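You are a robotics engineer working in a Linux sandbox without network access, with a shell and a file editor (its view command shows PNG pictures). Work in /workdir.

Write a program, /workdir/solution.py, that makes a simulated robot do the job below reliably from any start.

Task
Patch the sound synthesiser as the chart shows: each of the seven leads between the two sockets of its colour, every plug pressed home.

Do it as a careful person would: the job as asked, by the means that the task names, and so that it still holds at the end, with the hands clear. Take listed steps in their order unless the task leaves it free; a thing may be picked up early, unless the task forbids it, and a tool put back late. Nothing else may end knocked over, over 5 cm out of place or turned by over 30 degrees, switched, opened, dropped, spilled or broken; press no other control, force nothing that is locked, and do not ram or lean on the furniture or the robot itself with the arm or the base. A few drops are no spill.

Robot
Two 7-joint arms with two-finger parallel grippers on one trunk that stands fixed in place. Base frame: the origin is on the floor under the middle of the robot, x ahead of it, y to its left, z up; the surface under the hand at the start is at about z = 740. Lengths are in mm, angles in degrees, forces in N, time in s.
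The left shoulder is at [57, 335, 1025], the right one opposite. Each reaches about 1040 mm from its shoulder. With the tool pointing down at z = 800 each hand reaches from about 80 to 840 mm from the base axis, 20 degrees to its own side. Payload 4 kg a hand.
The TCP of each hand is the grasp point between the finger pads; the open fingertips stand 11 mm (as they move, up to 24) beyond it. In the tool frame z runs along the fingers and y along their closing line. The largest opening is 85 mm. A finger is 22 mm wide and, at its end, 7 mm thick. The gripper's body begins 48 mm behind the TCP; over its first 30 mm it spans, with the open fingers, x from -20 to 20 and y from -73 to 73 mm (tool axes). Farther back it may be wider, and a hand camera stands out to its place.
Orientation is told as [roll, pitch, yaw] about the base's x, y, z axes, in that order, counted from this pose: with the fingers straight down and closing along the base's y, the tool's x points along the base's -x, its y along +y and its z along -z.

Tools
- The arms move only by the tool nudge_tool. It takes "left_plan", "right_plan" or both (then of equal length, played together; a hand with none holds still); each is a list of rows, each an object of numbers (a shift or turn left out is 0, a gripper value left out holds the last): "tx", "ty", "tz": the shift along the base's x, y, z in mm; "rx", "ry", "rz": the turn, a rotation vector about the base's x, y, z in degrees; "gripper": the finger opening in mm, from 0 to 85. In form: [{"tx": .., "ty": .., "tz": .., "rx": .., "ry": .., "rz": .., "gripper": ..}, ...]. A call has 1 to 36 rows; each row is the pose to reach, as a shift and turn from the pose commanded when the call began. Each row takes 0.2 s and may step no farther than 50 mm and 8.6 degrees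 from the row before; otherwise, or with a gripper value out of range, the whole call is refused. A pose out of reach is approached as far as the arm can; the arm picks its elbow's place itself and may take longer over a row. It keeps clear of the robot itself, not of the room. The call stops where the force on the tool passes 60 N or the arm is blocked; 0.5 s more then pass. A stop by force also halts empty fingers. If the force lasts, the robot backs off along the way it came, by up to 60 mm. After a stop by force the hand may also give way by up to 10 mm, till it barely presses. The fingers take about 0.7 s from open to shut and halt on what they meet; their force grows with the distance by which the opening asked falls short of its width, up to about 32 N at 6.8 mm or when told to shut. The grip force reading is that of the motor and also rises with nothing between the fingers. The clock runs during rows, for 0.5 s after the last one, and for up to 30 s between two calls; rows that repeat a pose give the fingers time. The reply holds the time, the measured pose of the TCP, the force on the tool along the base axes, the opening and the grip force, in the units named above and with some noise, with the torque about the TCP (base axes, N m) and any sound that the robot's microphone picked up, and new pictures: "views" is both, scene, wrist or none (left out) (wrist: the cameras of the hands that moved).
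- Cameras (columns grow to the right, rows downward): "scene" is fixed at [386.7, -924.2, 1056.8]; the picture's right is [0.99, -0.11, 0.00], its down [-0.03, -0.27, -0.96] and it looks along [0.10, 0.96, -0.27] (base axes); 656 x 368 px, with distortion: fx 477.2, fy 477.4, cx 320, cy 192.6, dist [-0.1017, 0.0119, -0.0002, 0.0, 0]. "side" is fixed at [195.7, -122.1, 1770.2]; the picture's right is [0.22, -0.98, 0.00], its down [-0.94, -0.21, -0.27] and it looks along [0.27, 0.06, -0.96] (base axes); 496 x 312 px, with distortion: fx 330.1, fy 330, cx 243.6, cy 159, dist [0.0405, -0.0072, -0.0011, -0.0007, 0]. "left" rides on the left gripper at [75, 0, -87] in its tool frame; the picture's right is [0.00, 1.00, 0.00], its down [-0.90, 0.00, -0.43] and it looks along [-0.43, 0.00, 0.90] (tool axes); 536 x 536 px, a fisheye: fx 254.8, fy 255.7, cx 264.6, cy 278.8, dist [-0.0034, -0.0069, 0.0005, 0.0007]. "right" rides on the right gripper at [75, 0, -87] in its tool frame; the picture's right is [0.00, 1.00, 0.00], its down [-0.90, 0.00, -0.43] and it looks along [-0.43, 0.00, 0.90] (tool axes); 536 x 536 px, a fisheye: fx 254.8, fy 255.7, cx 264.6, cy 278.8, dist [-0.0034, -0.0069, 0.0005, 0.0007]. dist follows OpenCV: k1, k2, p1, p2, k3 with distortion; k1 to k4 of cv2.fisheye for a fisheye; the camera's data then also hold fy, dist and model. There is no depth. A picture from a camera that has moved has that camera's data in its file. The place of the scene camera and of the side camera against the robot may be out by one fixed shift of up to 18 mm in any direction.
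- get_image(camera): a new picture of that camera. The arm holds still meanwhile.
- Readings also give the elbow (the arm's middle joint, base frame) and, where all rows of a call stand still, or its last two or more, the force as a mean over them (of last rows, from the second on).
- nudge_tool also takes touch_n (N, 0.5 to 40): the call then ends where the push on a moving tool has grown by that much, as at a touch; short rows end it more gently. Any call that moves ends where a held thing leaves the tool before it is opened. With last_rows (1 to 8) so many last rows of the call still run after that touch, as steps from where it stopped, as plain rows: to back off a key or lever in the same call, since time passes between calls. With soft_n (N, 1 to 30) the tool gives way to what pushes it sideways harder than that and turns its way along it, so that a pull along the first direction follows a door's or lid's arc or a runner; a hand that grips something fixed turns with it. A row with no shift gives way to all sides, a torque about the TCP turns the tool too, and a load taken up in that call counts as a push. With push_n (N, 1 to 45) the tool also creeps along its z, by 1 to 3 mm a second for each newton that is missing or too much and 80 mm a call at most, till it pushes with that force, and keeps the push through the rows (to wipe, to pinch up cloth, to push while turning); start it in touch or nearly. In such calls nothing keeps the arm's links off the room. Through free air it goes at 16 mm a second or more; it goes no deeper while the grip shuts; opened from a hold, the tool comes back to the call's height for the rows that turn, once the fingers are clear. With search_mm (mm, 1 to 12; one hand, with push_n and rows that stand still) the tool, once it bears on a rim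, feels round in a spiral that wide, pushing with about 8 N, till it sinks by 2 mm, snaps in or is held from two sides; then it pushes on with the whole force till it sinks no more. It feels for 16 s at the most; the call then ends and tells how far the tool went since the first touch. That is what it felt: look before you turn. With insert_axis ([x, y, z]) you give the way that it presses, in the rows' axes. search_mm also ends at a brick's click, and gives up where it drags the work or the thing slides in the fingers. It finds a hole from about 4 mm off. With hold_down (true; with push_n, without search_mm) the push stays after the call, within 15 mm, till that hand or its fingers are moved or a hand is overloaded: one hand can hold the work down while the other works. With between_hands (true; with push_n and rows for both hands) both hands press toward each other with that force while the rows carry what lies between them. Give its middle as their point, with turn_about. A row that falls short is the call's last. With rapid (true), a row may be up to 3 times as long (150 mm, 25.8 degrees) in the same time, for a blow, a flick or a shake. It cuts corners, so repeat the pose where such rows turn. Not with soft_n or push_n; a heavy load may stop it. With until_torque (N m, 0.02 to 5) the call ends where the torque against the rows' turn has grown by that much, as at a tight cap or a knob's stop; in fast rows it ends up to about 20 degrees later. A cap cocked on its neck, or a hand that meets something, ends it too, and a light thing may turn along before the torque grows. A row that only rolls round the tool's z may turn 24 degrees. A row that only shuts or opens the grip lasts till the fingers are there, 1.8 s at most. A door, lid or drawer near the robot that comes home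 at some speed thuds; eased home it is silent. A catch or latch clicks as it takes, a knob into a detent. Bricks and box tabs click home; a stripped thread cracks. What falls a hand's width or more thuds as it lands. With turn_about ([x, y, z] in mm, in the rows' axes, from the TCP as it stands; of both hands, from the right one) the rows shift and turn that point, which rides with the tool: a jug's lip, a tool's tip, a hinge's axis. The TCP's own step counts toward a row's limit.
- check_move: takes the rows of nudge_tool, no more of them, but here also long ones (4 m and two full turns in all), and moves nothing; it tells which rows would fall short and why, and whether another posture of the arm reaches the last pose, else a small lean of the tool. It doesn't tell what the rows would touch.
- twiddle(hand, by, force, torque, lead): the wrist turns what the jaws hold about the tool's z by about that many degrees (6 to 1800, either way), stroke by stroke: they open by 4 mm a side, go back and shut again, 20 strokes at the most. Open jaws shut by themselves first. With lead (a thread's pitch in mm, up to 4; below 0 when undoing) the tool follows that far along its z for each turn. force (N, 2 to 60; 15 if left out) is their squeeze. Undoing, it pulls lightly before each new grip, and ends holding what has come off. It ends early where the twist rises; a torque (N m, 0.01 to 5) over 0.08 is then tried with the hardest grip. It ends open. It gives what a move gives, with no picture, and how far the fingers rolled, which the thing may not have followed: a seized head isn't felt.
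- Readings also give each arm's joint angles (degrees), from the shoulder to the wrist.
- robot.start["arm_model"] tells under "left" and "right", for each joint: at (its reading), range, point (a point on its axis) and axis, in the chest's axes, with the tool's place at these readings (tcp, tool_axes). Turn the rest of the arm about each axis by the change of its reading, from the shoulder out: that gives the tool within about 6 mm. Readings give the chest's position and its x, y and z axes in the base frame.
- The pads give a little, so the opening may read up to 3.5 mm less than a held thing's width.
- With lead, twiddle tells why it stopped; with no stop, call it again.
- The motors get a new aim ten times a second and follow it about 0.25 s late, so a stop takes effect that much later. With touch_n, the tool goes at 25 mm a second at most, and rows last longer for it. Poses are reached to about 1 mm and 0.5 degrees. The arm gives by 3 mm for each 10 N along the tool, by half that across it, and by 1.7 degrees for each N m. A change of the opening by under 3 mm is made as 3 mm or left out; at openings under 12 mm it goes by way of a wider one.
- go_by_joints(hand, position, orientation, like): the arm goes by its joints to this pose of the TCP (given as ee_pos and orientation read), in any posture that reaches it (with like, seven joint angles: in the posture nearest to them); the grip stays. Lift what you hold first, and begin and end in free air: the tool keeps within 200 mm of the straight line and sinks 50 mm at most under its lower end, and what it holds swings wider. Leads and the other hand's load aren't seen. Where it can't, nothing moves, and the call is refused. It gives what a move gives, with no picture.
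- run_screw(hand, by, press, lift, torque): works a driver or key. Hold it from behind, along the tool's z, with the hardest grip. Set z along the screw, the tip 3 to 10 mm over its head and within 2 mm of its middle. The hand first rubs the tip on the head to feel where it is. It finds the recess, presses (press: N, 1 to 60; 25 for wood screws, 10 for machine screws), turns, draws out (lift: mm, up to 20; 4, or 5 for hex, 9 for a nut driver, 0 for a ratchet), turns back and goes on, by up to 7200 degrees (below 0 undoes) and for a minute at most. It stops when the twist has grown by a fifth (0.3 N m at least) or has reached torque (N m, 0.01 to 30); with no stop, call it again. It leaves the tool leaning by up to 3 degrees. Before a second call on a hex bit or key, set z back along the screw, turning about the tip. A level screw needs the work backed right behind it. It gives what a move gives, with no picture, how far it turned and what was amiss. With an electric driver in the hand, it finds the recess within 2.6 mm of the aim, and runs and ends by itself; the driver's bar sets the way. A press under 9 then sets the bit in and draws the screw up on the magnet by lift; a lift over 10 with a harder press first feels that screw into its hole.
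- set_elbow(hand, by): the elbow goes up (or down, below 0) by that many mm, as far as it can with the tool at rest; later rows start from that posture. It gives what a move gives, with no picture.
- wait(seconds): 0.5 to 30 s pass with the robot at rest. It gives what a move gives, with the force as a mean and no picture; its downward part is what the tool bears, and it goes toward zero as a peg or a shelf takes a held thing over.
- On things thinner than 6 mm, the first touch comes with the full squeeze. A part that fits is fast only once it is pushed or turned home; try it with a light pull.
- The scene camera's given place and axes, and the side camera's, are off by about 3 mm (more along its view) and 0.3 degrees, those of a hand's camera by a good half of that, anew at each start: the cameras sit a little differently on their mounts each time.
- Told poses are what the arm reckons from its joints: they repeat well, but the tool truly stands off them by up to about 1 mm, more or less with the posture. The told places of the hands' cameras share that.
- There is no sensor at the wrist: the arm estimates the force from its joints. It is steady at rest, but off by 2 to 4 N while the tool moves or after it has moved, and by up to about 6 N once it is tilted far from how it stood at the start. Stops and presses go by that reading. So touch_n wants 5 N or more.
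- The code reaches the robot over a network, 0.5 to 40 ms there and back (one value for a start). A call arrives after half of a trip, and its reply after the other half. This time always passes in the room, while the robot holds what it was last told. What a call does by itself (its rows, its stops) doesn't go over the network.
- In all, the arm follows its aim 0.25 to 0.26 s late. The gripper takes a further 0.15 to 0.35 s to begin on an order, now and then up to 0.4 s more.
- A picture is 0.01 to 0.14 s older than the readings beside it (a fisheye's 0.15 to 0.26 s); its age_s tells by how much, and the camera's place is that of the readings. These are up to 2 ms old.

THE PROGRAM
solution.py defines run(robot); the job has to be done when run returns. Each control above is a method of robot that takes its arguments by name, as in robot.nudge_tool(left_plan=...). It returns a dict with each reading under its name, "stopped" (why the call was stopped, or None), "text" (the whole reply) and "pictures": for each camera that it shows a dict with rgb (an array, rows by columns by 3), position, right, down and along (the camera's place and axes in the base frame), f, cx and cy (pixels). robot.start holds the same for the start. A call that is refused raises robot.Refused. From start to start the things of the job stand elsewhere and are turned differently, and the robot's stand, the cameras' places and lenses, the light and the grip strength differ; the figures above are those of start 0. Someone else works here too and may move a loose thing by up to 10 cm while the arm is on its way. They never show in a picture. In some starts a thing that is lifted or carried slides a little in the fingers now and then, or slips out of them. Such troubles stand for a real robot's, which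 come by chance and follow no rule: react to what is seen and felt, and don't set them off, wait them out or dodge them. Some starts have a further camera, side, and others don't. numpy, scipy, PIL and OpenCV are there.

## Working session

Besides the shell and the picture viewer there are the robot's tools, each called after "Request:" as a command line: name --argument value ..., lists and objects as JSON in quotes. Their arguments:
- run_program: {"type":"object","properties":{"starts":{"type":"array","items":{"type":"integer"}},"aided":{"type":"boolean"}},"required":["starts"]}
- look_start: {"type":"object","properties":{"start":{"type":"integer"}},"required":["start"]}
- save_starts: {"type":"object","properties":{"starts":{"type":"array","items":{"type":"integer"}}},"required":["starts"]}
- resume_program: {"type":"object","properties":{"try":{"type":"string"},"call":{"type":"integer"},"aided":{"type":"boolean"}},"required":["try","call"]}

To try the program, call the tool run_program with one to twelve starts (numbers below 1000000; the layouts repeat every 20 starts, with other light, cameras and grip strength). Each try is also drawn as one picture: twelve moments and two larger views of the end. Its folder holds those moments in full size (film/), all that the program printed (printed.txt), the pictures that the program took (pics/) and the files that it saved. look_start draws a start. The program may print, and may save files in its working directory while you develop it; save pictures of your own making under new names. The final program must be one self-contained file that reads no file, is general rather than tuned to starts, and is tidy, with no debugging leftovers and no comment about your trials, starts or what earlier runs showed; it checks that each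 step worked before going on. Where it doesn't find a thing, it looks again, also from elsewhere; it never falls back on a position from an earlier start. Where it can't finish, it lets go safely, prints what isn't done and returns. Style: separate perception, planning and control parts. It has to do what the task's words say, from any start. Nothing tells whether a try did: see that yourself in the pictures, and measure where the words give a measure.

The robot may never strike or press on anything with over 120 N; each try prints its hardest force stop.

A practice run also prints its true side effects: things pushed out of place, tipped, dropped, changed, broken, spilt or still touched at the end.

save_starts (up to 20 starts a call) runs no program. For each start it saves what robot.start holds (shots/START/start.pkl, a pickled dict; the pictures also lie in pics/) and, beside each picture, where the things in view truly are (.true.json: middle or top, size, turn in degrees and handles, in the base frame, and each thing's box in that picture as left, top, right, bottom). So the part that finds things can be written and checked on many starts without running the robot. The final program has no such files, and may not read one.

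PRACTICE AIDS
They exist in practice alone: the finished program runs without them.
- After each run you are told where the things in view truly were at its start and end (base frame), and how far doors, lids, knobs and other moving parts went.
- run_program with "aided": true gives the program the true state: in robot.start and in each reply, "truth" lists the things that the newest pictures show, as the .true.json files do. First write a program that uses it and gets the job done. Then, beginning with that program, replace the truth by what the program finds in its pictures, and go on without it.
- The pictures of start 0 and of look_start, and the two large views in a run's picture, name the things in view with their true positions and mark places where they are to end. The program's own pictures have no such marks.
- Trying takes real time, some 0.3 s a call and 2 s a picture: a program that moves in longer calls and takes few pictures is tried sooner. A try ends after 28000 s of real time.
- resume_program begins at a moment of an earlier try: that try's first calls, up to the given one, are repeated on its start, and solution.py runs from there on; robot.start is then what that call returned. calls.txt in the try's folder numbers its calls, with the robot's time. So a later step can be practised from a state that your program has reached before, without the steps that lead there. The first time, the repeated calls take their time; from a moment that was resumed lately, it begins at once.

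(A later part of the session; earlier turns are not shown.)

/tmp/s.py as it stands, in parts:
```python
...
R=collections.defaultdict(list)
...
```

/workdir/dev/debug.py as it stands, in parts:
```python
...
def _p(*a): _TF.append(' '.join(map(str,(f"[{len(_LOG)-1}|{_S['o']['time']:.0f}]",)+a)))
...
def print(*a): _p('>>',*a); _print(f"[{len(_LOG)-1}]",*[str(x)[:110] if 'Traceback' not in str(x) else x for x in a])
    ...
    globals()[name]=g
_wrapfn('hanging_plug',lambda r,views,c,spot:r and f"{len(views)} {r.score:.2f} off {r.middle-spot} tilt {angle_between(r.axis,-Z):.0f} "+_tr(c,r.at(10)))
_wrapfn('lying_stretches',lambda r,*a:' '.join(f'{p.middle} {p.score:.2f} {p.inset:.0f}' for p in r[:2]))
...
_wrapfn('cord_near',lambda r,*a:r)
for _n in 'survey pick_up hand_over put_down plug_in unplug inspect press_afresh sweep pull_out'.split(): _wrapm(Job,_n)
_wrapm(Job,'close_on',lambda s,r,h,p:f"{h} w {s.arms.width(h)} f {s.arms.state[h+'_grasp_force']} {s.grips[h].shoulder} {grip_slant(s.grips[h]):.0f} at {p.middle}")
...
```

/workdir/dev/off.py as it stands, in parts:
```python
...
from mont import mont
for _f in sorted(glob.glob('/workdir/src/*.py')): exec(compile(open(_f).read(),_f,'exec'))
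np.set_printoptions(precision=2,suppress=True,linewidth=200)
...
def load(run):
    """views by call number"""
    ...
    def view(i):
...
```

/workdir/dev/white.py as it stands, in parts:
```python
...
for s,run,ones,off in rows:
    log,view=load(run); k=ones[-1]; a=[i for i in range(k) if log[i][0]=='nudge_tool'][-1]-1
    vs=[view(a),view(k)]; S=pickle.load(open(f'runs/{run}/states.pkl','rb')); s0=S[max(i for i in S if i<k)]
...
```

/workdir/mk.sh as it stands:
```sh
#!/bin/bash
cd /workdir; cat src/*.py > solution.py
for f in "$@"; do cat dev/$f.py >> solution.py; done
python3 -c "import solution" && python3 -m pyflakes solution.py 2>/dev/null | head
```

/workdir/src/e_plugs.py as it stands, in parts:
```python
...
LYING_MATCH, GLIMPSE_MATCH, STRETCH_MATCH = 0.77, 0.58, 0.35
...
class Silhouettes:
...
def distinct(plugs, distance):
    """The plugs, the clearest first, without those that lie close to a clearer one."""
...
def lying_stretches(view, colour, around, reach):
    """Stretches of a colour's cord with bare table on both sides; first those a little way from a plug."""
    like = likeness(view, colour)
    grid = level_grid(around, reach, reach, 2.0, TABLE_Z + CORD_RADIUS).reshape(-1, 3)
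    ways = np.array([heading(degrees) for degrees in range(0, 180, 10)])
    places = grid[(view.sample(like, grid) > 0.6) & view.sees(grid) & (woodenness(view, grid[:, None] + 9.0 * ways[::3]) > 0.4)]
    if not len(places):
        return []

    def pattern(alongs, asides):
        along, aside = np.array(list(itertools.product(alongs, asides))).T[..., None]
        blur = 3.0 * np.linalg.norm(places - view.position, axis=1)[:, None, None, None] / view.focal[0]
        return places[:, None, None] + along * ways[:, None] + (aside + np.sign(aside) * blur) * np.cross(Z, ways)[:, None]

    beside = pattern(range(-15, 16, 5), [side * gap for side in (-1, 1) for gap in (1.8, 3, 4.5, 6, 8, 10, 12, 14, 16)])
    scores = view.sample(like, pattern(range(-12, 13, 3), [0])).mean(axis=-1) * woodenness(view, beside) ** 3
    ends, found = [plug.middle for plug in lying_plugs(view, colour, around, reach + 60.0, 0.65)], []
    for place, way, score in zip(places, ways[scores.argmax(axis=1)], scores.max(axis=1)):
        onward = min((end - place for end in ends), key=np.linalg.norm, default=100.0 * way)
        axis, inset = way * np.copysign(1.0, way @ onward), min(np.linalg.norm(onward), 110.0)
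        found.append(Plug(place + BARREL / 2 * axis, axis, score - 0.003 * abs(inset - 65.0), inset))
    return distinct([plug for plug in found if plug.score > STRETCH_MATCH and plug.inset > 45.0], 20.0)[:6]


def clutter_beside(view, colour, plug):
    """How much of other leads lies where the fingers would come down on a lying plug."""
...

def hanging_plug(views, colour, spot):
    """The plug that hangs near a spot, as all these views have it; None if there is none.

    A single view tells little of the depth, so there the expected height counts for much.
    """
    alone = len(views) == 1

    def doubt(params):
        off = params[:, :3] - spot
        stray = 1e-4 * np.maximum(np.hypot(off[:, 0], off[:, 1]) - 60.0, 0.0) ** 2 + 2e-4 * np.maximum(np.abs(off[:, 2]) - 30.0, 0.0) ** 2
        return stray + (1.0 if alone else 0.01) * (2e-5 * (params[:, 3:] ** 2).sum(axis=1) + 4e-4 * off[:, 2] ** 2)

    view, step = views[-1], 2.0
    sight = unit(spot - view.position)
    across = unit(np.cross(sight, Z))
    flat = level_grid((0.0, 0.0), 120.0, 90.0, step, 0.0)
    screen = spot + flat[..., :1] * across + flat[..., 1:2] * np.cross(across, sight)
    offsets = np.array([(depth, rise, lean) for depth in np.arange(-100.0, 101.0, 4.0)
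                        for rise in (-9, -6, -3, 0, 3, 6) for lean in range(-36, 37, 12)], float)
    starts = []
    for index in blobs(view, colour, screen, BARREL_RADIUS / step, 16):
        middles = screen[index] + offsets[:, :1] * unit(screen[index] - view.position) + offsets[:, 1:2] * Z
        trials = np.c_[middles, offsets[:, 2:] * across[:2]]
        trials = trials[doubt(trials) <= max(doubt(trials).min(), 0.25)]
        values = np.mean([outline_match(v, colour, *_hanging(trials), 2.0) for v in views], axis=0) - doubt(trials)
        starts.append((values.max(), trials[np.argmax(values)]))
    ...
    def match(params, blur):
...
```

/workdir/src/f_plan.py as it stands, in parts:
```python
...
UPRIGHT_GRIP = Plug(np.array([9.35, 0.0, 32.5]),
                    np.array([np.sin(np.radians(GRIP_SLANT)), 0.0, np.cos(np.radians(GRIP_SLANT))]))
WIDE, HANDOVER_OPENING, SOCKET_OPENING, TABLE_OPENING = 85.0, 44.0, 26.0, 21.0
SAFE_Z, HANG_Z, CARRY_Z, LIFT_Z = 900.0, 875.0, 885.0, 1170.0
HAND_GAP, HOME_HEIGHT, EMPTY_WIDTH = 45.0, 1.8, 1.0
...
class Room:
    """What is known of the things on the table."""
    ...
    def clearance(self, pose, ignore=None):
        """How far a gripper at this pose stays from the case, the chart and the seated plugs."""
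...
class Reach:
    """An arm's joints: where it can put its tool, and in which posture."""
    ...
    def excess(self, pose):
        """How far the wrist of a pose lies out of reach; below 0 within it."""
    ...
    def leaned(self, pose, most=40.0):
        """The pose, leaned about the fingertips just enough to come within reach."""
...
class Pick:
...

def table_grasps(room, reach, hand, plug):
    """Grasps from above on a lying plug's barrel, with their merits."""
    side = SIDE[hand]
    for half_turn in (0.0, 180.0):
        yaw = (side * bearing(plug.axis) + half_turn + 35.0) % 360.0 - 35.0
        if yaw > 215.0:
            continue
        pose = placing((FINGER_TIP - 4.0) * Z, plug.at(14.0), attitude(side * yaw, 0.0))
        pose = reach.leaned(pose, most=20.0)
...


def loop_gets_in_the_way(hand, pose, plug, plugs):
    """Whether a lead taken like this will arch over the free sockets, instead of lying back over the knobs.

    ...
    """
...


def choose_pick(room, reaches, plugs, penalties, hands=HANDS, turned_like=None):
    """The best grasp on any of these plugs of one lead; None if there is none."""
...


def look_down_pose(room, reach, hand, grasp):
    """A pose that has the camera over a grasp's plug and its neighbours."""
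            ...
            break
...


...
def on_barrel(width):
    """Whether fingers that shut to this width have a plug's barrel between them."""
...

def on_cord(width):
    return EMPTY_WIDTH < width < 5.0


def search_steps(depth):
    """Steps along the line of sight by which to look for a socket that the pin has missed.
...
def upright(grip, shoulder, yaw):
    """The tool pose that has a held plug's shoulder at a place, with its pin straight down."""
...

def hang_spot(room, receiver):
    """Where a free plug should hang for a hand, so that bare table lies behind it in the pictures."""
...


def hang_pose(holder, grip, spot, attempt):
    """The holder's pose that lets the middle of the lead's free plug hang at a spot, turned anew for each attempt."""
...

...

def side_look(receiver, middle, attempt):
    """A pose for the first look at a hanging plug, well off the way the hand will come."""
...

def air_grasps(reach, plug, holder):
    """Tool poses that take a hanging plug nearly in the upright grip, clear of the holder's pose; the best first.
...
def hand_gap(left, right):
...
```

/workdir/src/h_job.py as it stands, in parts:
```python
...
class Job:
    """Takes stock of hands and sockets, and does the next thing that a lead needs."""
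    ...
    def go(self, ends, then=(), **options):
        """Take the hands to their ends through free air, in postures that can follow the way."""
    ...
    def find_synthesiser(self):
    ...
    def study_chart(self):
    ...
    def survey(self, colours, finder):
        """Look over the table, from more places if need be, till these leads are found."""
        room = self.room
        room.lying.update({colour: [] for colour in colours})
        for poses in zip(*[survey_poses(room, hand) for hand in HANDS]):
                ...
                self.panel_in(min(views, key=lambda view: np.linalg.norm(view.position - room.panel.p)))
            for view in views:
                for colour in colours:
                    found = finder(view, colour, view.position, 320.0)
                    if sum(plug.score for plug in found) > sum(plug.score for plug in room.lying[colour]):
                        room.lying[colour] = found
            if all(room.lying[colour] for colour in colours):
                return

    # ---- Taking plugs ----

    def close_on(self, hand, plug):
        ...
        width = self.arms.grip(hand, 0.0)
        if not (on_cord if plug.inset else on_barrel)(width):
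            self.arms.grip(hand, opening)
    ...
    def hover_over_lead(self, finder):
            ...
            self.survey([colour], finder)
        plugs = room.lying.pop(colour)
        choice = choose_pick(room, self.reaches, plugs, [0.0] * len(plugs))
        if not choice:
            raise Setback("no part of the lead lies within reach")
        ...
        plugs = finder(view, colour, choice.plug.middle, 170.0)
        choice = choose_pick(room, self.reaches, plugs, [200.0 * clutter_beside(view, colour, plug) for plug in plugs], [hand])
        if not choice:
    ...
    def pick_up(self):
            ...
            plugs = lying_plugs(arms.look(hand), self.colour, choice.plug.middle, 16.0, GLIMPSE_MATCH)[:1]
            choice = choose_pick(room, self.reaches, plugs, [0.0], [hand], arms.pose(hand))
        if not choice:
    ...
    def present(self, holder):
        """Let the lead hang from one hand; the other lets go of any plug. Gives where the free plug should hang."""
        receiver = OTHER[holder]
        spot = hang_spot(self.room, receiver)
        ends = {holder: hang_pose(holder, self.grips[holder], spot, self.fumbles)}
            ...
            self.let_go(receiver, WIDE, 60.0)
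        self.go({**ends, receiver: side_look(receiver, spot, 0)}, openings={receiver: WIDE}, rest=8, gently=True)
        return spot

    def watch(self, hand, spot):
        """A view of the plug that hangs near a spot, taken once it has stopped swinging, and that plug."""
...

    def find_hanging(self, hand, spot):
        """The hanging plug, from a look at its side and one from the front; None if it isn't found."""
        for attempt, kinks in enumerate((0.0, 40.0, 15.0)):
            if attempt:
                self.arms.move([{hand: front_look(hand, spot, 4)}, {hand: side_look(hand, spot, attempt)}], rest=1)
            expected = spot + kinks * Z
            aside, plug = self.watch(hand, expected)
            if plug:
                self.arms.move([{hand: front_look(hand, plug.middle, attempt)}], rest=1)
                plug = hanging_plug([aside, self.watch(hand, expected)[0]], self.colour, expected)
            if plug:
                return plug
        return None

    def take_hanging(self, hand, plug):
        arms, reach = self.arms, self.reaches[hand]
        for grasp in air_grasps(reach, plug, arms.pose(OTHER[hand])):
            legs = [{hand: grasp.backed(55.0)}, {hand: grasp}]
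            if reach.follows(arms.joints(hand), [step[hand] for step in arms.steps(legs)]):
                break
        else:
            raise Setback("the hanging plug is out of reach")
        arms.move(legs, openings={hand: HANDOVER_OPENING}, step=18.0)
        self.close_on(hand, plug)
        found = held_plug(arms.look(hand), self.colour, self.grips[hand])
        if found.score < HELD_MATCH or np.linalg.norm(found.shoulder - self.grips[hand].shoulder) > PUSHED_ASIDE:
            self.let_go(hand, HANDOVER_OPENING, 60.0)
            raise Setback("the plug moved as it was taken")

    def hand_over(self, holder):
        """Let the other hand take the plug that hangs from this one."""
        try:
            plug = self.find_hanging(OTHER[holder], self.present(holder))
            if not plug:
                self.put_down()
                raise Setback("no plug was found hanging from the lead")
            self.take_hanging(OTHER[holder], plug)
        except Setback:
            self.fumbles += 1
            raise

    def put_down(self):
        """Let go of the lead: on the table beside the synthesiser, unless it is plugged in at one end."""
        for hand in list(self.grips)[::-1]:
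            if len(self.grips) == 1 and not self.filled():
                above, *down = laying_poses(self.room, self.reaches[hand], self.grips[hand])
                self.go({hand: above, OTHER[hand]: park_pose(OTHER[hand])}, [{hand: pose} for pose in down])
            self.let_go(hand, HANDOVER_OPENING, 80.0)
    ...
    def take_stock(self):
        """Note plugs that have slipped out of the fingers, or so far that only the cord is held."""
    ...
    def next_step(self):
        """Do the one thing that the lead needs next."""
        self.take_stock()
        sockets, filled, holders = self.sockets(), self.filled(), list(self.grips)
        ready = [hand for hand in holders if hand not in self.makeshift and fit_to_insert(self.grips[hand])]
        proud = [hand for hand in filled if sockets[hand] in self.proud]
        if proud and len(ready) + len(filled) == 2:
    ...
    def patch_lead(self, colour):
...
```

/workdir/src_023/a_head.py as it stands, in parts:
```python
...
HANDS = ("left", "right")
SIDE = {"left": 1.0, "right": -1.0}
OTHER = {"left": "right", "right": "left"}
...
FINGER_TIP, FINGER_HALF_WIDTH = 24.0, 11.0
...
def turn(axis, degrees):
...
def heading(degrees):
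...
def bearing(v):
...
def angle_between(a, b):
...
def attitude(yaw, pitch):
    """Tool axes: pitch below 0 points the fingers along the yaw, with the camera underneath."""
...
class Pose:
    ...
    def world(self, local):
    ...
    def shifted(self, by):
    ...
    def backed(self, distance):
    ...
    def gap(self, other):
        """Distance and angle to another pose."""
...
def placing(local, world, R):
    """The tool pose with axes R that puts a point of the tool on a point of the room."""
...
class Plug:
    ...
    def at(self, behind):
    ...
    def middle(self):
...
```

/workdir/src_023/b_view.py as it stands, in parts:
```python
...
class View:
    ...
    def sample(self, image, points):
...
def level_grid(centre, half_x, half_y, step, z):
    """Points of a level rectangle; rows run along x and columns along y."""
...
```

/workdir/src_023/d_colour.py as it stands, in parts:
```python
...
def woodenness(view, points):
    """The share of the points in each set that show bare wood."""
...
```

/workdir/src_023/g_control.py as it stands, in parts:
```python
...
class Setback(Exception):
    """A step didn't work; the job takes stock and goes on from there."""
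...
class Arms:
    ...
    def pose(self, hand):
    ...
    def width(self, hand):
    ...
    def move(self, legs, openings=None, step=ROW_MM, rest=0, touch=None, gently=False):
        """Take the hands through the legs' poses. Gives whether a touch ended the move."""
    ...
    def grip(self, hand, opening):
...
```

View /workdir/v/a.png

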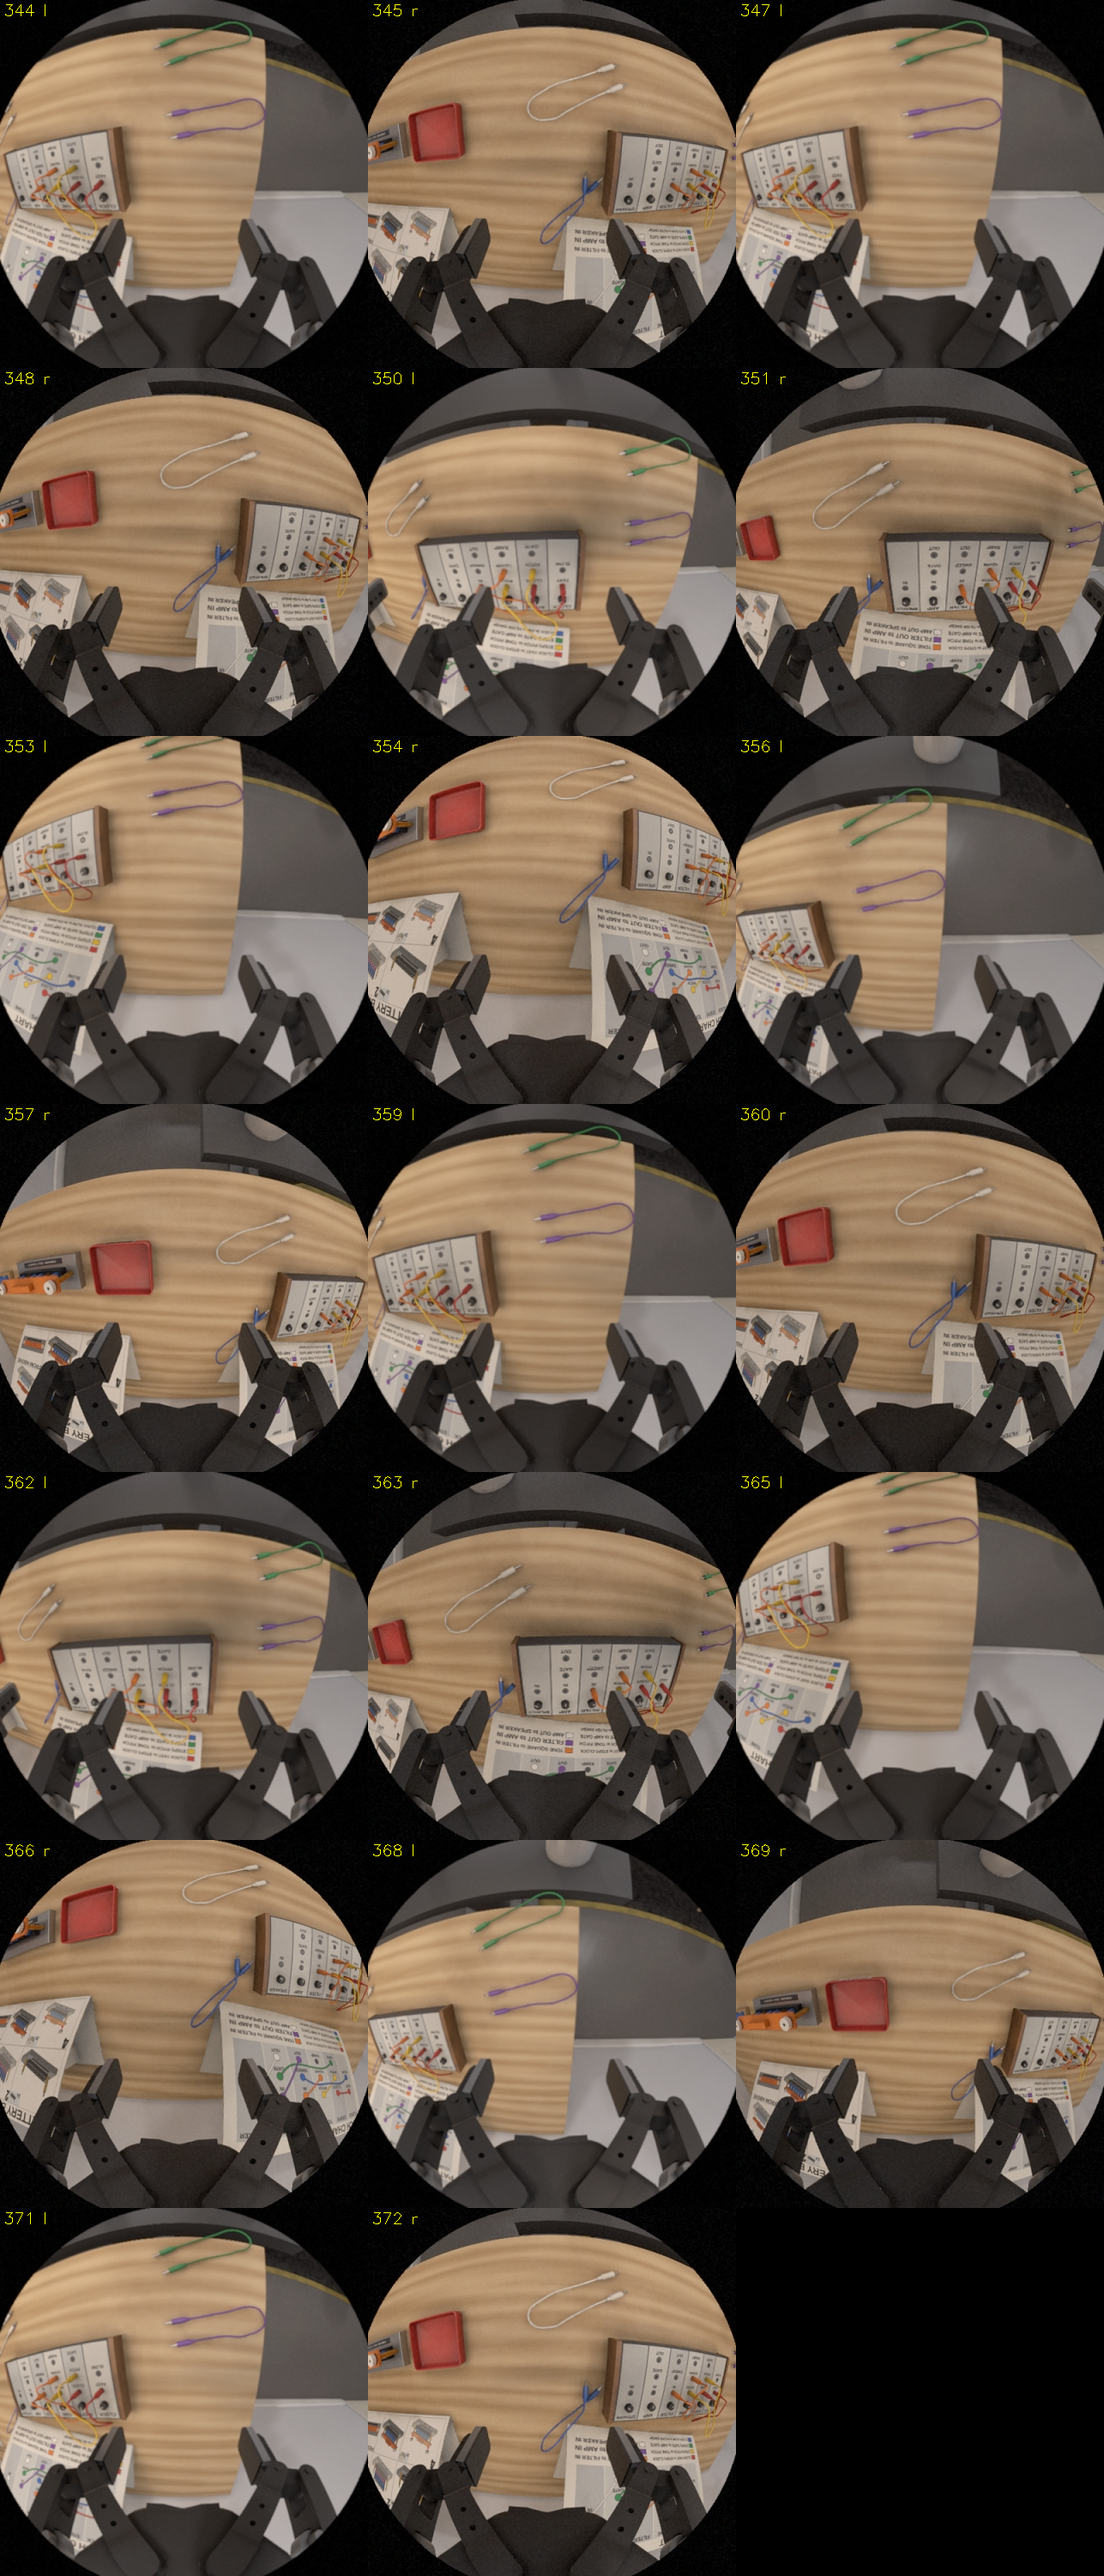

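```bash
cd /workdir && sed -i "s/a=\[i for i in range(k) if log\[i\]\[0\]=='nudge_tool'\]\[-1\]-1/n=[i for i in range(k) if log[i][0]=='nudge_tool'][-1]; a=[i for i in range(n) if log[i][0]=='get_image'][-1]/" dev/white.py && rm v/a.png && python3 dev/white.py && ls v/a.png
```

```text
v/a.png
```

View /workdir/v/a.png

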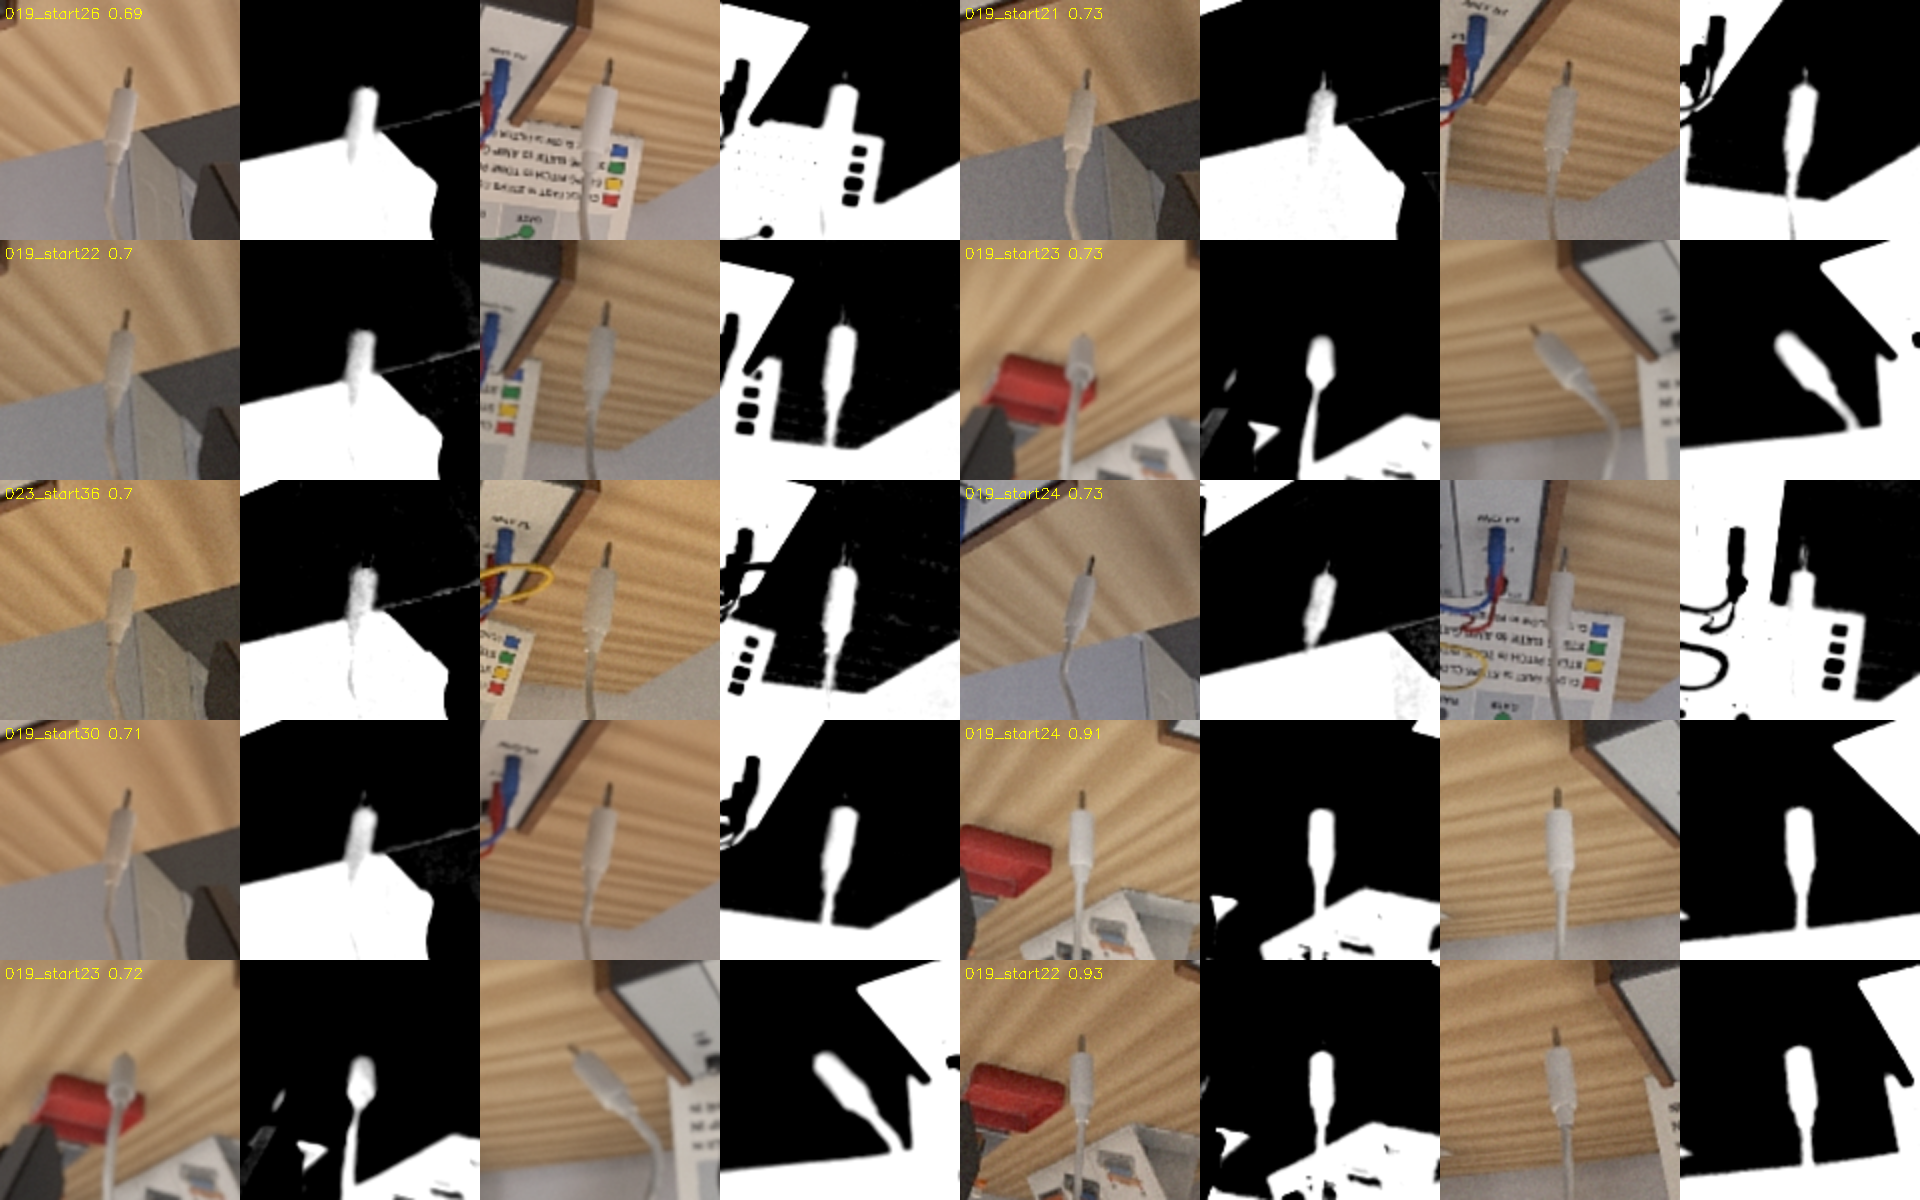

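```bash
cd /workdir && python3 - <<'EOF'
import pickle,re
for run,ks in (('025_start3',[900]),('025_start9',[1226]),('025_start13',[622,734,764,959])):
    log=pickle.load(open(f'runs/{run}/log.pkl','rb'))
    for k in ks:
        n,a,o=log[k]; p=[x[2] for x in log[:k] if 'left_ee_pos' in x[2]][-1]
        t=[l for l in o['text'].split('\n') if not re.match(r'(left_|right_|time|chest|truth)',l)]
        print(run,k,n,{h:len(v) for h,v in a.items() if isinstance(v,list)},t[:2]); print('   from',p['left_joint angles'],p['left_ee_pos'],'\n   to',o['left_joint angles'],o['left_ee_pos'],'R',o['right_ee_pos'],o['right_elbow'])
print(log[0][2]['arm_model']['left']['range'])
EOF
```

```text
025_start3 900 nudge_tool {'left_plan': 8} ['left hand out of reach, approached as far as the arm can: row 4 (row 4: the arm would meet the other arm; short by 5.0 mm and 4.0 degrees)', "left joints allow a turn about the tool's z of: [70.0, -270.0]"]
   from [50.1, 51.2, -51.6, 74.5, 76.7, 68.9, 89.2] [365.9, -280.4, 947.9] 
   to [71.6, 65.6, -37.3, 47.5, 84.8, 91.4, 98.3] [376.4, -310.7, 934.8] R [399.8, -299.7, 1159.1] [183.0, -582.9, 1338.0]
025_start9 1226 nudge_tool {'left_plan': 9} ['left hand out of reach, approached as far as the arm can: row 5 (row 5: the arm would meet the other arm; short by 10.0 mm and 3.0 degrees)', "left joints allow a turn about the tool's z of: [90.0, -270.0]"]
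   from [63.4, 43.0, -45.2, 78.9, 67.1, 76.8, 74.5] [253.2, -247.1, 981.7] 
   to [66.4, 57.7, -41.9, 42.4, 58.4, 91.5, 83.5] [311.3, -295.1, 964.9] R [344.3, -307.1, 1162.6] [100.2, -581.2, 1361.1]
025_start13 622 nudge_tool {'left_plan': 16, 'right_plan': 16} ['right hand out of reach, approached as far as the arm can: row 7 (row 7: joint 4 at its end (1 is at the shoulder); short by 28.0 mm and 7.0 degrees)', "left joints allow a turn about the tool's z of: [60.0, -360.0]"]
   from [-19.9, 31.0, -109.2, 85.3, 43.7, 96.6, 120.0] [354.1, 81.8, 1168.2] 
   to [-28.1, 47.1, -112.1, 114.9, 67.4, 69.0, 125.2] [402.6, 62.3, 1041.4] R [414.5, -73.1, 900.7] [386.0, -452.7, 1260.8]
025_start13 734 nudge_tool {'left_plan': 10} ['left hand out of reach, approached as far as the arm can: row 6 (row 6: the arm would meet the other arm; short by 6.0 mm and 1.0 degrees)', "left joints allow a turn about the tool's z of: [80.0, -260.0]"]
   from [48.3, 46.4, -62.9, 88.1, 77.6, 81.9, 70.5] [296.0, -202.1, 974.1] 
   to [69.1, 67.4, -47.6, 34.0, 77.5, 103.5, 89.4] [356.2, -272.8, 940.1] R [446.1, -258.6, 1223.9] [208.1, -510.9, 1375.1]
025_start13 764 nudge_tool {'left_plan': 14} ['left hand out of reach, approached as far as the arm can: row 1 (row 1: the arm would meet the other arm; short by 7.0 mm and 5.0 degrees)', "left joints allow a turn about the tool's z of: [90.0, 0.0]"]
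   from [62.7, 50.0, -54.9, 70.7, 74.8, 82.8, 79.8] [245.1, -289.4, 985.4] 
   to [63.5, 50.3, -54.3, 69.4, 74.4, 84.0, 78.9] [246.3, -289.2, 985.5] R [439.4, -248.1, 1224.6] [227.1, -520.9, 1361.1]
025_start13 959 nudge_tool {'left_plan': 9} ['left hand out of reach, approached as far as the arm can: row 5 (row 5: the arm would meet the other arm; short by 4.0 mm and 1.0 degrees)', "left joints allow a turn about the tool's z of: [70.0, -270.0]"]
   from [61.4, 48.9, -48.6, 68.9, 70.2, 84.6, 74.8] [296.2, -257.9, 983.6] 
   to [74.6, 71.4, -39.2, 12.5, 70.0, 106.6, 102.7] [359.8, -289.9, 954.0] R [363.2, -303.3, 1161.1] [216.9, -607.2, 1300.1]
[[-175.0, 175.0], [-126.0, 126.0], [-175.0, 175.0], [2.0, 145.0], [-175.0, 175.0], [-117.0, 117.0], [-175.0, 175.0]]
```

```bash
cd /workdir && cat > /tmp/e3.py <<'EOF'
def rep(f,old,new):
    p='/workdir/src/'+f+'.py'; s=open(p).read(); assert s.count(old)==1,(f,old,s.count(old)); open(p,'w').write(s.replace(old,new))
def block(f,a,b,new):
    p='/workdir/src/'+f+'.py'; s=open(p).read(); i=s.index(a); j=s.index(b,i+1); open(p,'w').write(s[:i]+new+s[j:])
block('f_plan','def hang_spot','def hang_pose','''def hang_spot(room, receiver, attempt):
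    """Where a free plug should hang for a hand, so that bare table lies behind it in the pictures."""
    aside = np.clip(room.panel.p[1] - SIDE[receiver] * 170.0, -290.0, 290.0) + SIDE[receiver] * (0.0, 40.0, 20.0)[attempt % 3]
    return np.array([np.clip(room.panel.p[0] - 90.0, 400.0, 480.0), aside, HANG_Z])


''')
block('f_plan','def side_look','def air_grasps','''def look_at_hanging(receiver, middle, way, yaw, back, up):
    """A pose that has the hand so far back from a hanging plug and above it; way and yaw count from its own side."""
    return upright(UPRIGHT_GRIP, middle - back * heading(-SIDE[receiver] * way) + up * Z, -SIDE[receiver] * yaw)


def side_look(receiver, middle):
    """A pose for the first look at a hanging plug, well off the way the hand will come."""
    return look_at_hanging(receiver, middle, 78.0, 58.0, 100.0, 72.0)


def front_look(receiver, middle):
    """A pose for the second look at a hanging plug, from where the hand will come."""
    return look_at_hanging(receiver, middle, 24.0, 24.0, 72.0, 52.0)


def far_looks(receiver, spot):
    """Poses that have all round a spot in view, and keep clear of a cord that hangs off it."""
    return [look_at_hanging(receiver, spot, way, yaw, 140.0, 110.0) for way, yaw in ((88.0, 68.0), (45.0, 45.0))]


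''')
rep('e_plugs','''def hanging_plug(views, colour, spot):
    """The plug that hangs near a spot, as all these views have it; None if there is none.
''','''def hanging_plug(views, colour, spot, reach=60.0):
    """The plug that hangs within about that reach of a spot, as all these views have it; None if there is none.
''')
rep('e_plugs','''        stray = 1e-4 * np.maximum(np.hypot(off[:, 0], off[:, 1]) - 60.0, 0.0) ** 2 + 2e-4 * np.maximum(np.abs(off[:, 2]) - 30.0, 0.0) ** 2
''','''        stray = (1e-4 * np.maximum(np.hypot(off[:, 0], off[:, 1]) - reach, 0.0) ** 2
                 + 2e-4 * np.maximum(np.abs(off[:, 2]) - reach / 2, 0.0) ** 2)
''')
rep('e_plugs','flat = level_grid((0.0, 0.0), 120.0, 90.0, step, 0.0)','flat = level_grid((0.0, 0.0), reach + 60.0, reach + 30.0, step, 0.0)')
rep('e_plugs','np.arange(-100.0, 101.0, 4.0)','np.arange(-reach - 40.0, reach + 41.0, 4.0)')
rep('e_plugs','''    scores = view.sample(like, pattern(range(-12, 13, 3), [0])).mean(axis=-1) * woodenness(view, beside) ** 3
''','''    scores = view.sample(like, pattern(range(-12, 13, 3), [0])).mean(axis=-1) * (0.5 + 0.5 * woodenness(view, beside) ** 3)
''')
rep('e_plugs','''    return distinct([plug for plug in found if plug.score > STRETCH_MATCH and plug.inset > 45.0], 20.0)[:6]''',
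'''    return distinct([plug for plug in found if plug.score > STRETCH_MATCH and plug.inset > 45.0], 20.0)[:10]''')
rep('e_plugs','"""Stretches of a colour\'s cord with bare table on both sides; first those a little way from a plug."""','"""Stretches of a colour\'s cord; first those with bare table on both sides, a little way from a plug."""')
rep('f_plan','''def on_cord(width):
    return EMPTY_WIDTH < width < 5.0


''','')
rep('h_job','if not (on_cord if plug.inset else on_barrel)(width):','if not (width > EMPTY_WIDTH if plug.inset else on_barrel(width)):')
rep('h_job','spot = hang_spot(self.room, receiver)','spot = hang_spot(self.room, receiver, self.fumbles)')
rep('h_job','''side_look(receiver, spot, 0)}, openings={receiver: WIDE}, rest=8, gently=True)
''','''side_look(receiver, spot)}, openings={receiver: WIDE}, rest=8, gently=True)
        if self.arms.width(holder) < EMPTY_WIDTH:
            raise Setback("it has slipped out of the fingers")
''')
block('h_job','    def find_hanging','    def take_hanging','''    def find_hanging(self, hand, spot):
        """The plug that hangs near a spot, from a look at its side and one from the front; None if it isn't found."""
        aside, plug = self.watch(hand, spot)
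        if not plug:
            return None
        self.arms.move([{hand: front_look(hand, plug.middle)}], rest=1)
        return hanging_plug([aside, self.watch(hand, spot)[0]], self.colour, spot)

    def bring_to_spot(self, hand, spot):
        """Look from afar for a plug that a kinked cord keeps off its spot, and let the other hand bring it there.

        The lead is lowered by stages till the plug comes into view. Gives whether it did.
        """
        arms, holder = self.arms, OTHER[hand]
        looks, held = far_looks(hand, spot), arms.pose(holder)
        for lowered in (held.shifted(-drop * Z) for drop in (0.0, 55.0, 110.0)):
            if min(hand_gap(look, lowered) for look in looks) < HAND_GAP:
                break
            views = []
            for look in looks:
                arms.move([{hand: look, holder: lowered}], rest=1 if views else 20, gently=True)
                views.append(arms.look(hand))
            plug = hanging_plug(views, self.colour, spot, 100.0)
            if plug:
                centred = self.reaches[holder].leaned(lowered.shifted(spot - plug.middle))
                arms.move([{holder: centred}, {hand: side_look(hand, spot)}], rest=8, gently=True)
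                return True
        return False

''')
block('h_job','    def hand_over','    def put_down','''    def hand_over(self, holder):
        """Let the other hand take the plug that hangs from this one; after three failures, lay the lead down."""
        receiver = OTHER[holder]
        try:
            spot = self.present(holder)
            plug = self.find_hanging(receiver, spot)
            if not plug and self.bring_to_spot(receiver, spot):
                plug = self.find_hanging(receiver, spot)
            if not plug:
                raise Setback("no plug was found hanging from it")
            self.take_hanging(receiver, plug)
        except Setback:
            self.fumbles += 1
            if self.fumbles % 3 == 0:
                self.put_down()
            raise

''')
rep('h_job','''unless it is plugged in at one end."""
''','''unless it is plugged in at one end."""
        self.take_stock()
''')
rep('h_job','''        self.take_stock()
        self.put_down()

    def doubtful''','''        self.put_down()

    def doubtful''')
rep('h_job','''            self.take_stock()
            self.put_down()
            self.go(''','''            self.put_down()
            self.go(''')
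p='/workdir/dev/debug.py'; s=open(p).read()
s=s.replace("lambda r,views,c,spot:r and","lambda r,views,c,spot,*a:r and").replace("sweep pull_out'","sweep pull_out bring_to_spot'")
open(p,'w').write(s)
EOF
python3 /tmp/e3.py && ./mk.sh debug && cat > dev/t1.py <<'EOF'
exec(open('dev/off.py').read())
run='025_start13'; log,view=load(run); S=pickle.load(open(f'runs/{run}/states.pkl','rb')); s0=S[min(S)]; room=Room(Pose(*s0['room']['panel'][1:]),Pose(*s0['room']['chart'][1:]))
st=log[0][2]; R={h:Reach(h,st['arm_model'][h],np.array(st['chest position'])) for h in HANDS}
for i in (345,351,354):
    v=view(i)
    for f in (lying_plugs,lying_stretches):
        P=f(v,'blue',v.position,320.); print(i,f.__name__)
        for p in P:
            cl=[min(room.clearance(placing(20*Z,p.at(14),attitude(bearing(p.axis)+t,0)).backed(b)) for b in (0,40,80)) for t in (0,180)]
            print('   ',p.middle.round(),round(bearing(p.axis)),round(p.score,2),round(p.inset),np.round(cl),[round(m) for _,m in table_grasps(room,R['right'],'right',p)])
EOF
python3 dev/t1.py
```

```text
345 lying_plugs
    [ 524. -304.  746.] 136 0.93 0 [-2. -2.] []
    [ 521. -321.  746.] -178 0.9 0 [1. 1.] []
345 lying_stretches
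351 lying_plugs
    [ 521. -323.  746.] 174 0.94 0 [1. 1.] []
    [ 526. -306.  746.] 136 0.82 0 [-2. -2.] []
351 lying_stretches
354 lying_plugs
    [ 525. -304.  746.] 136 0.89 0 [-2. -2.] []
    [ 519. -321.  746.] -176 0.88 0 [0. 0.] []
354 lying_stretches
    [ 581. -337.  742.] 140 0.5 64 [-1. -1.] []
    [ 639. -379.  742.] 140 0.44 110 [-40. -40.] []
```

```bash
cd /workdir && cat > /tmp/e4.py <<'EOF'
exec(open('/tmp/e3.py').read().split("block('f_plan','def hang_spot'")[0])
block('f_plan','def table_grasps','def loop_gets','''def table_grasp(room, reach, plug, R):
    """The pose, with about these axes, that has the fingers round a lying plug and just off the table."""
    pose = reach.leaned(placing((FINGER_TIP - 4.0) * Z, plug.at(14.0), R), most=20.0)
    tips = pose.world([(x, y, FINGER_TIP) for x in (-11.0, 11.0) for y in (-12.0, 12.0)])
    return pose.shifted((room.table_z + 1.0 - tips[:, 2].min()) * Z)


def table_grasps(room, reach, plug):
    """Grasps from above on a lying plug's barrel, leaning only if there is no room otherwise, with their merits."""
    for half_turn in (0.0, 180.0):
        yaw = (reach.side * bearing(plug.axis) + half_turn + 35.0) % 360.0 - 35.0
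        if yaw > 215.0:
            continue
        for axis, lean in ((X, 0.0), (X, 11.0), (X, -11.0), (Y, 18.0), (Y, -18.0)):
            pose = table_grasp(room, reach, plug, attitude(reach.side * yaw, 0.0) @ turn(axis, lean))
            room_to_spare = min(room.clearance(pose.backed(back)) for back in (0.0, 40.0, 80.0))
            if reach.excess(pose) <= 2.0 and room_to_spare > 2.0:
                backwards = plug.axis @ pose.R[:, 0] < 0.0
                yield pose, (min(room_to_spare, 20.0) - 0.6 * angle_between(pose.R[:, 2], -Z) - 0.02 * abs(yaw - 60.0)
                             - 20.0 * backwards)
                break


''')
block('f_plan','def choose_pick','def look_down_pose','''def choose_pick(room, reaches, plugs, hands=HANDS, clutter=lambda plug: 0.0, turned_like=None):
    """The best grasp on any of these plugs of one lead; None if there is none."""
    picks = [Pick(hand, plug, pose, merit + 20.0 * plug.score - 200.0 * clutter(plug)
                  - 0.1 * max(0.0, 40.0 - SIDE[hand] * plug.middle[1]) - 35.0 * loop_gets_in_the_way(hand, pose, plug, plugs))
             for plug in plugs for hand in hands for pose, merit in table_grasps(room, reaches[hand], plug)
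             if turned_like is None or pose.gap(turned_like)[1] < 25.0]
    return max(picks, key=lambda choice: choice.merit, default=None)


''')
rep('h_job','''till these leads are found."""
        room = self.room
''','''till a place to grasp is found on each of these leads."""
        def graspable(plugs):
            return choose_pick(room, self.reaches, plugs) is not None

        room = self.room
''')
block('h_job','''            for view in views:
                for colour in colours:''','    # ---- Taking plugs','''            for colour in colours:
                room.lying[colour] = max([room.lying[colour]] + [finder(view, colour, view.position, 320.0) for view in views],
                                         key=lambda plugs: (graspable(plugs), sum(plug.score for plug in plugs)))
            if all(graspable(room.lying[colour]) for colour in colours):
                return

''')
rep('h_job','''        plugs = room.lying.pop(colour)
        choice = choose_pick(room, self.reaches, plugs, [0.0] * len(plugs))
''','''        choice = choose_pick(room, self.reaches, room.lying.pop(colour))
''')
rep('h_job','plugs, [200.0 * clutter_beside(view, colour, plug) for plug in plugs], [hand])','plugs, [hand], lambda plug: clutter_beside(view, colour, plug))')
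rep('h_job','plugs, [0.0], [hand], arms.pose(hand))','plugs, [hand], turned_like=arms.pose(hand))')
EOF
python3 /tmp/e4.py && sed -i "s/table_grasps(room,R\['right'\],'right',p)/table_grasps(room,R['right'],p)/" dev/t1.py && ./mk.sh debug && python3 dev/t1.py && sed -n '60,100p' dev/mock.py | cut -c1-220
```

```text
345 lying_plugs
    [ 524. -304.  746.] 136 0.93 0 [-2. -2.] [-5]
    [ 521. -321.  746.] -178 0.9 0 [1. 1.] [-17, 4]
345 lying_stretches
351 lying_plugs
    [ 521. -323.  746.] 174 0.94 0 [1. 1.] [-17, 4]
    [ 526. -306.  746.] 136 0.82 0 [-2. -2.] [-2]
351 lying_stretches
354 lying_plugs
    [ 525. -304.  746.] 136 0.89 0 [-2. -2.] [-5]
    [ 519. -321.  746.] -176 0.88 0 [0. 0.] [-18, 3]
354 lying_stretches
    [ 581. -337.  742.] 140 0.5 64 [-1. -1.] []
    [ 639. -379.  742.] 140 0.44 110 [-40. -40.] []
    g['lying_plugs']=lambda v,c,around,reach,least=0:[p for p in lay(L,c) if reach>300 or np.linalg.norm(p.middle-around)<reach]
    g['clutter_beside']=lambda *a:0
    g['hanging_plug']=lambda v,c,around:Plug(around+([-5,5,-16] if len(v)==1 else [0,0,-13]),unit([-.27,0,-1]) if any(fit_to_insert(x) for x in job.grips.values()) else -Z,1.); g['swing']=lambda *a:0.
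    g['held_plug']=lambda o,c,gs,other=None:Plug(gs.shoulder,gs.axis,1.)
    g['standing_plug']=lambda *a:0.
    Job.panel_in=lambda s,v:s.room.panel
    def ent(s,h,so,yaw):
        s.cramped.add(so); s.arms.move([{h:upright(s.grips[h],s.room.socket(so)+6*Z,yaw)}]); return s.arms.pose(h).shifted(8*Z)
    Job.enter=ent
    def press(s,h,f,search=None):
        s.move([{h:s.pose(h).shifted(-6*Z)}]); s.snaps+=1; return s.pose(h)
    Arms.press=press
    g['hang_pose']=lambda a,b,c,d:_hp(a,b,c,int(os.environ.get('AT',0)))
    for n in 'study_chart survey pick_up hand_over put_down plug_in unplug inspect finish'.split():
        def mk(n,f):
            def w(*a):
                m.where=n+'/'+(job.colour or '')[:3]; return f(*a)
            return w
        setattr(job,n,mk(n,getattr(job,n)))
    job.find_synthesiser=lambda:None
    try: job.do(); job.finish()
    except Setback as e: print('STOP',e)
    seen=collections.OrderedDict()
    for n in m.notes: seen.setdefault(' '.join(n.split()[:3]),n)
    print(i,f't {m.t:.0f} calls {m.n} seated {len(job.room.seated)} gap {m.mingap[0]:.0f} {m.mingap[1]} gbj',*m.gbj)
    for n in list(seen.values())[:6]: print('    ',n)
if __name__=='__main__':
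    for i in map(int,sys.argv[1:]): sim(i)
```

```bash
cd /workdir && cat > dev/drop.py <<'EOF'

# dev: let leads fall out of the hand
_pr=Job.present; _DROP={}
def _present(s,holder):
    n=_DROP[s.colour]=_DROP.get(s.colour,0)+1; r=_pr(s,holder)
    if (s.colour,n) in (('blue',1),('white',1)):
        _p('DROP',s.colour); s.arms.grip(holder,18.0); s.arms.grip(holder,0.0); raise Setback('dropped on purpose')
    return r
Job.present=_present
def _do(s):
    s.find_synthesiser(); s.study_chart(); s.survey(list(s.patch),lying_plugs)
    for c in ('blue','white'): s.patch_lead(c)
Job.do=_do
_S['most']=16; _S['tmax']=750
EOF
python3 dev/mock.py 3 12 | cut -c1-100; AT=1 python3 dev/mock.py 9 | cut -c1-150; ./mk.sh debug drop
```

```text
3 t 511 calls 246 seated 14 gap 86 hand_over/whi gbj hand_over/red:l:7 hand_over/red:l:3 plug_in/red
12 t 527 calls 254 seated 14 gap 78 plug_in/blu gbj study_chart/:l:11 study_chart/:r:11 hand_over/ye
9 t 498 calls 242 seated 14 gap 69 hand_over/yel gbj hand_over/red:l:17 hand_over/red:r:12 hand_over/yel:r:4 hand_over/ora:r:3 hand_over/pur:l:5 hand_
```

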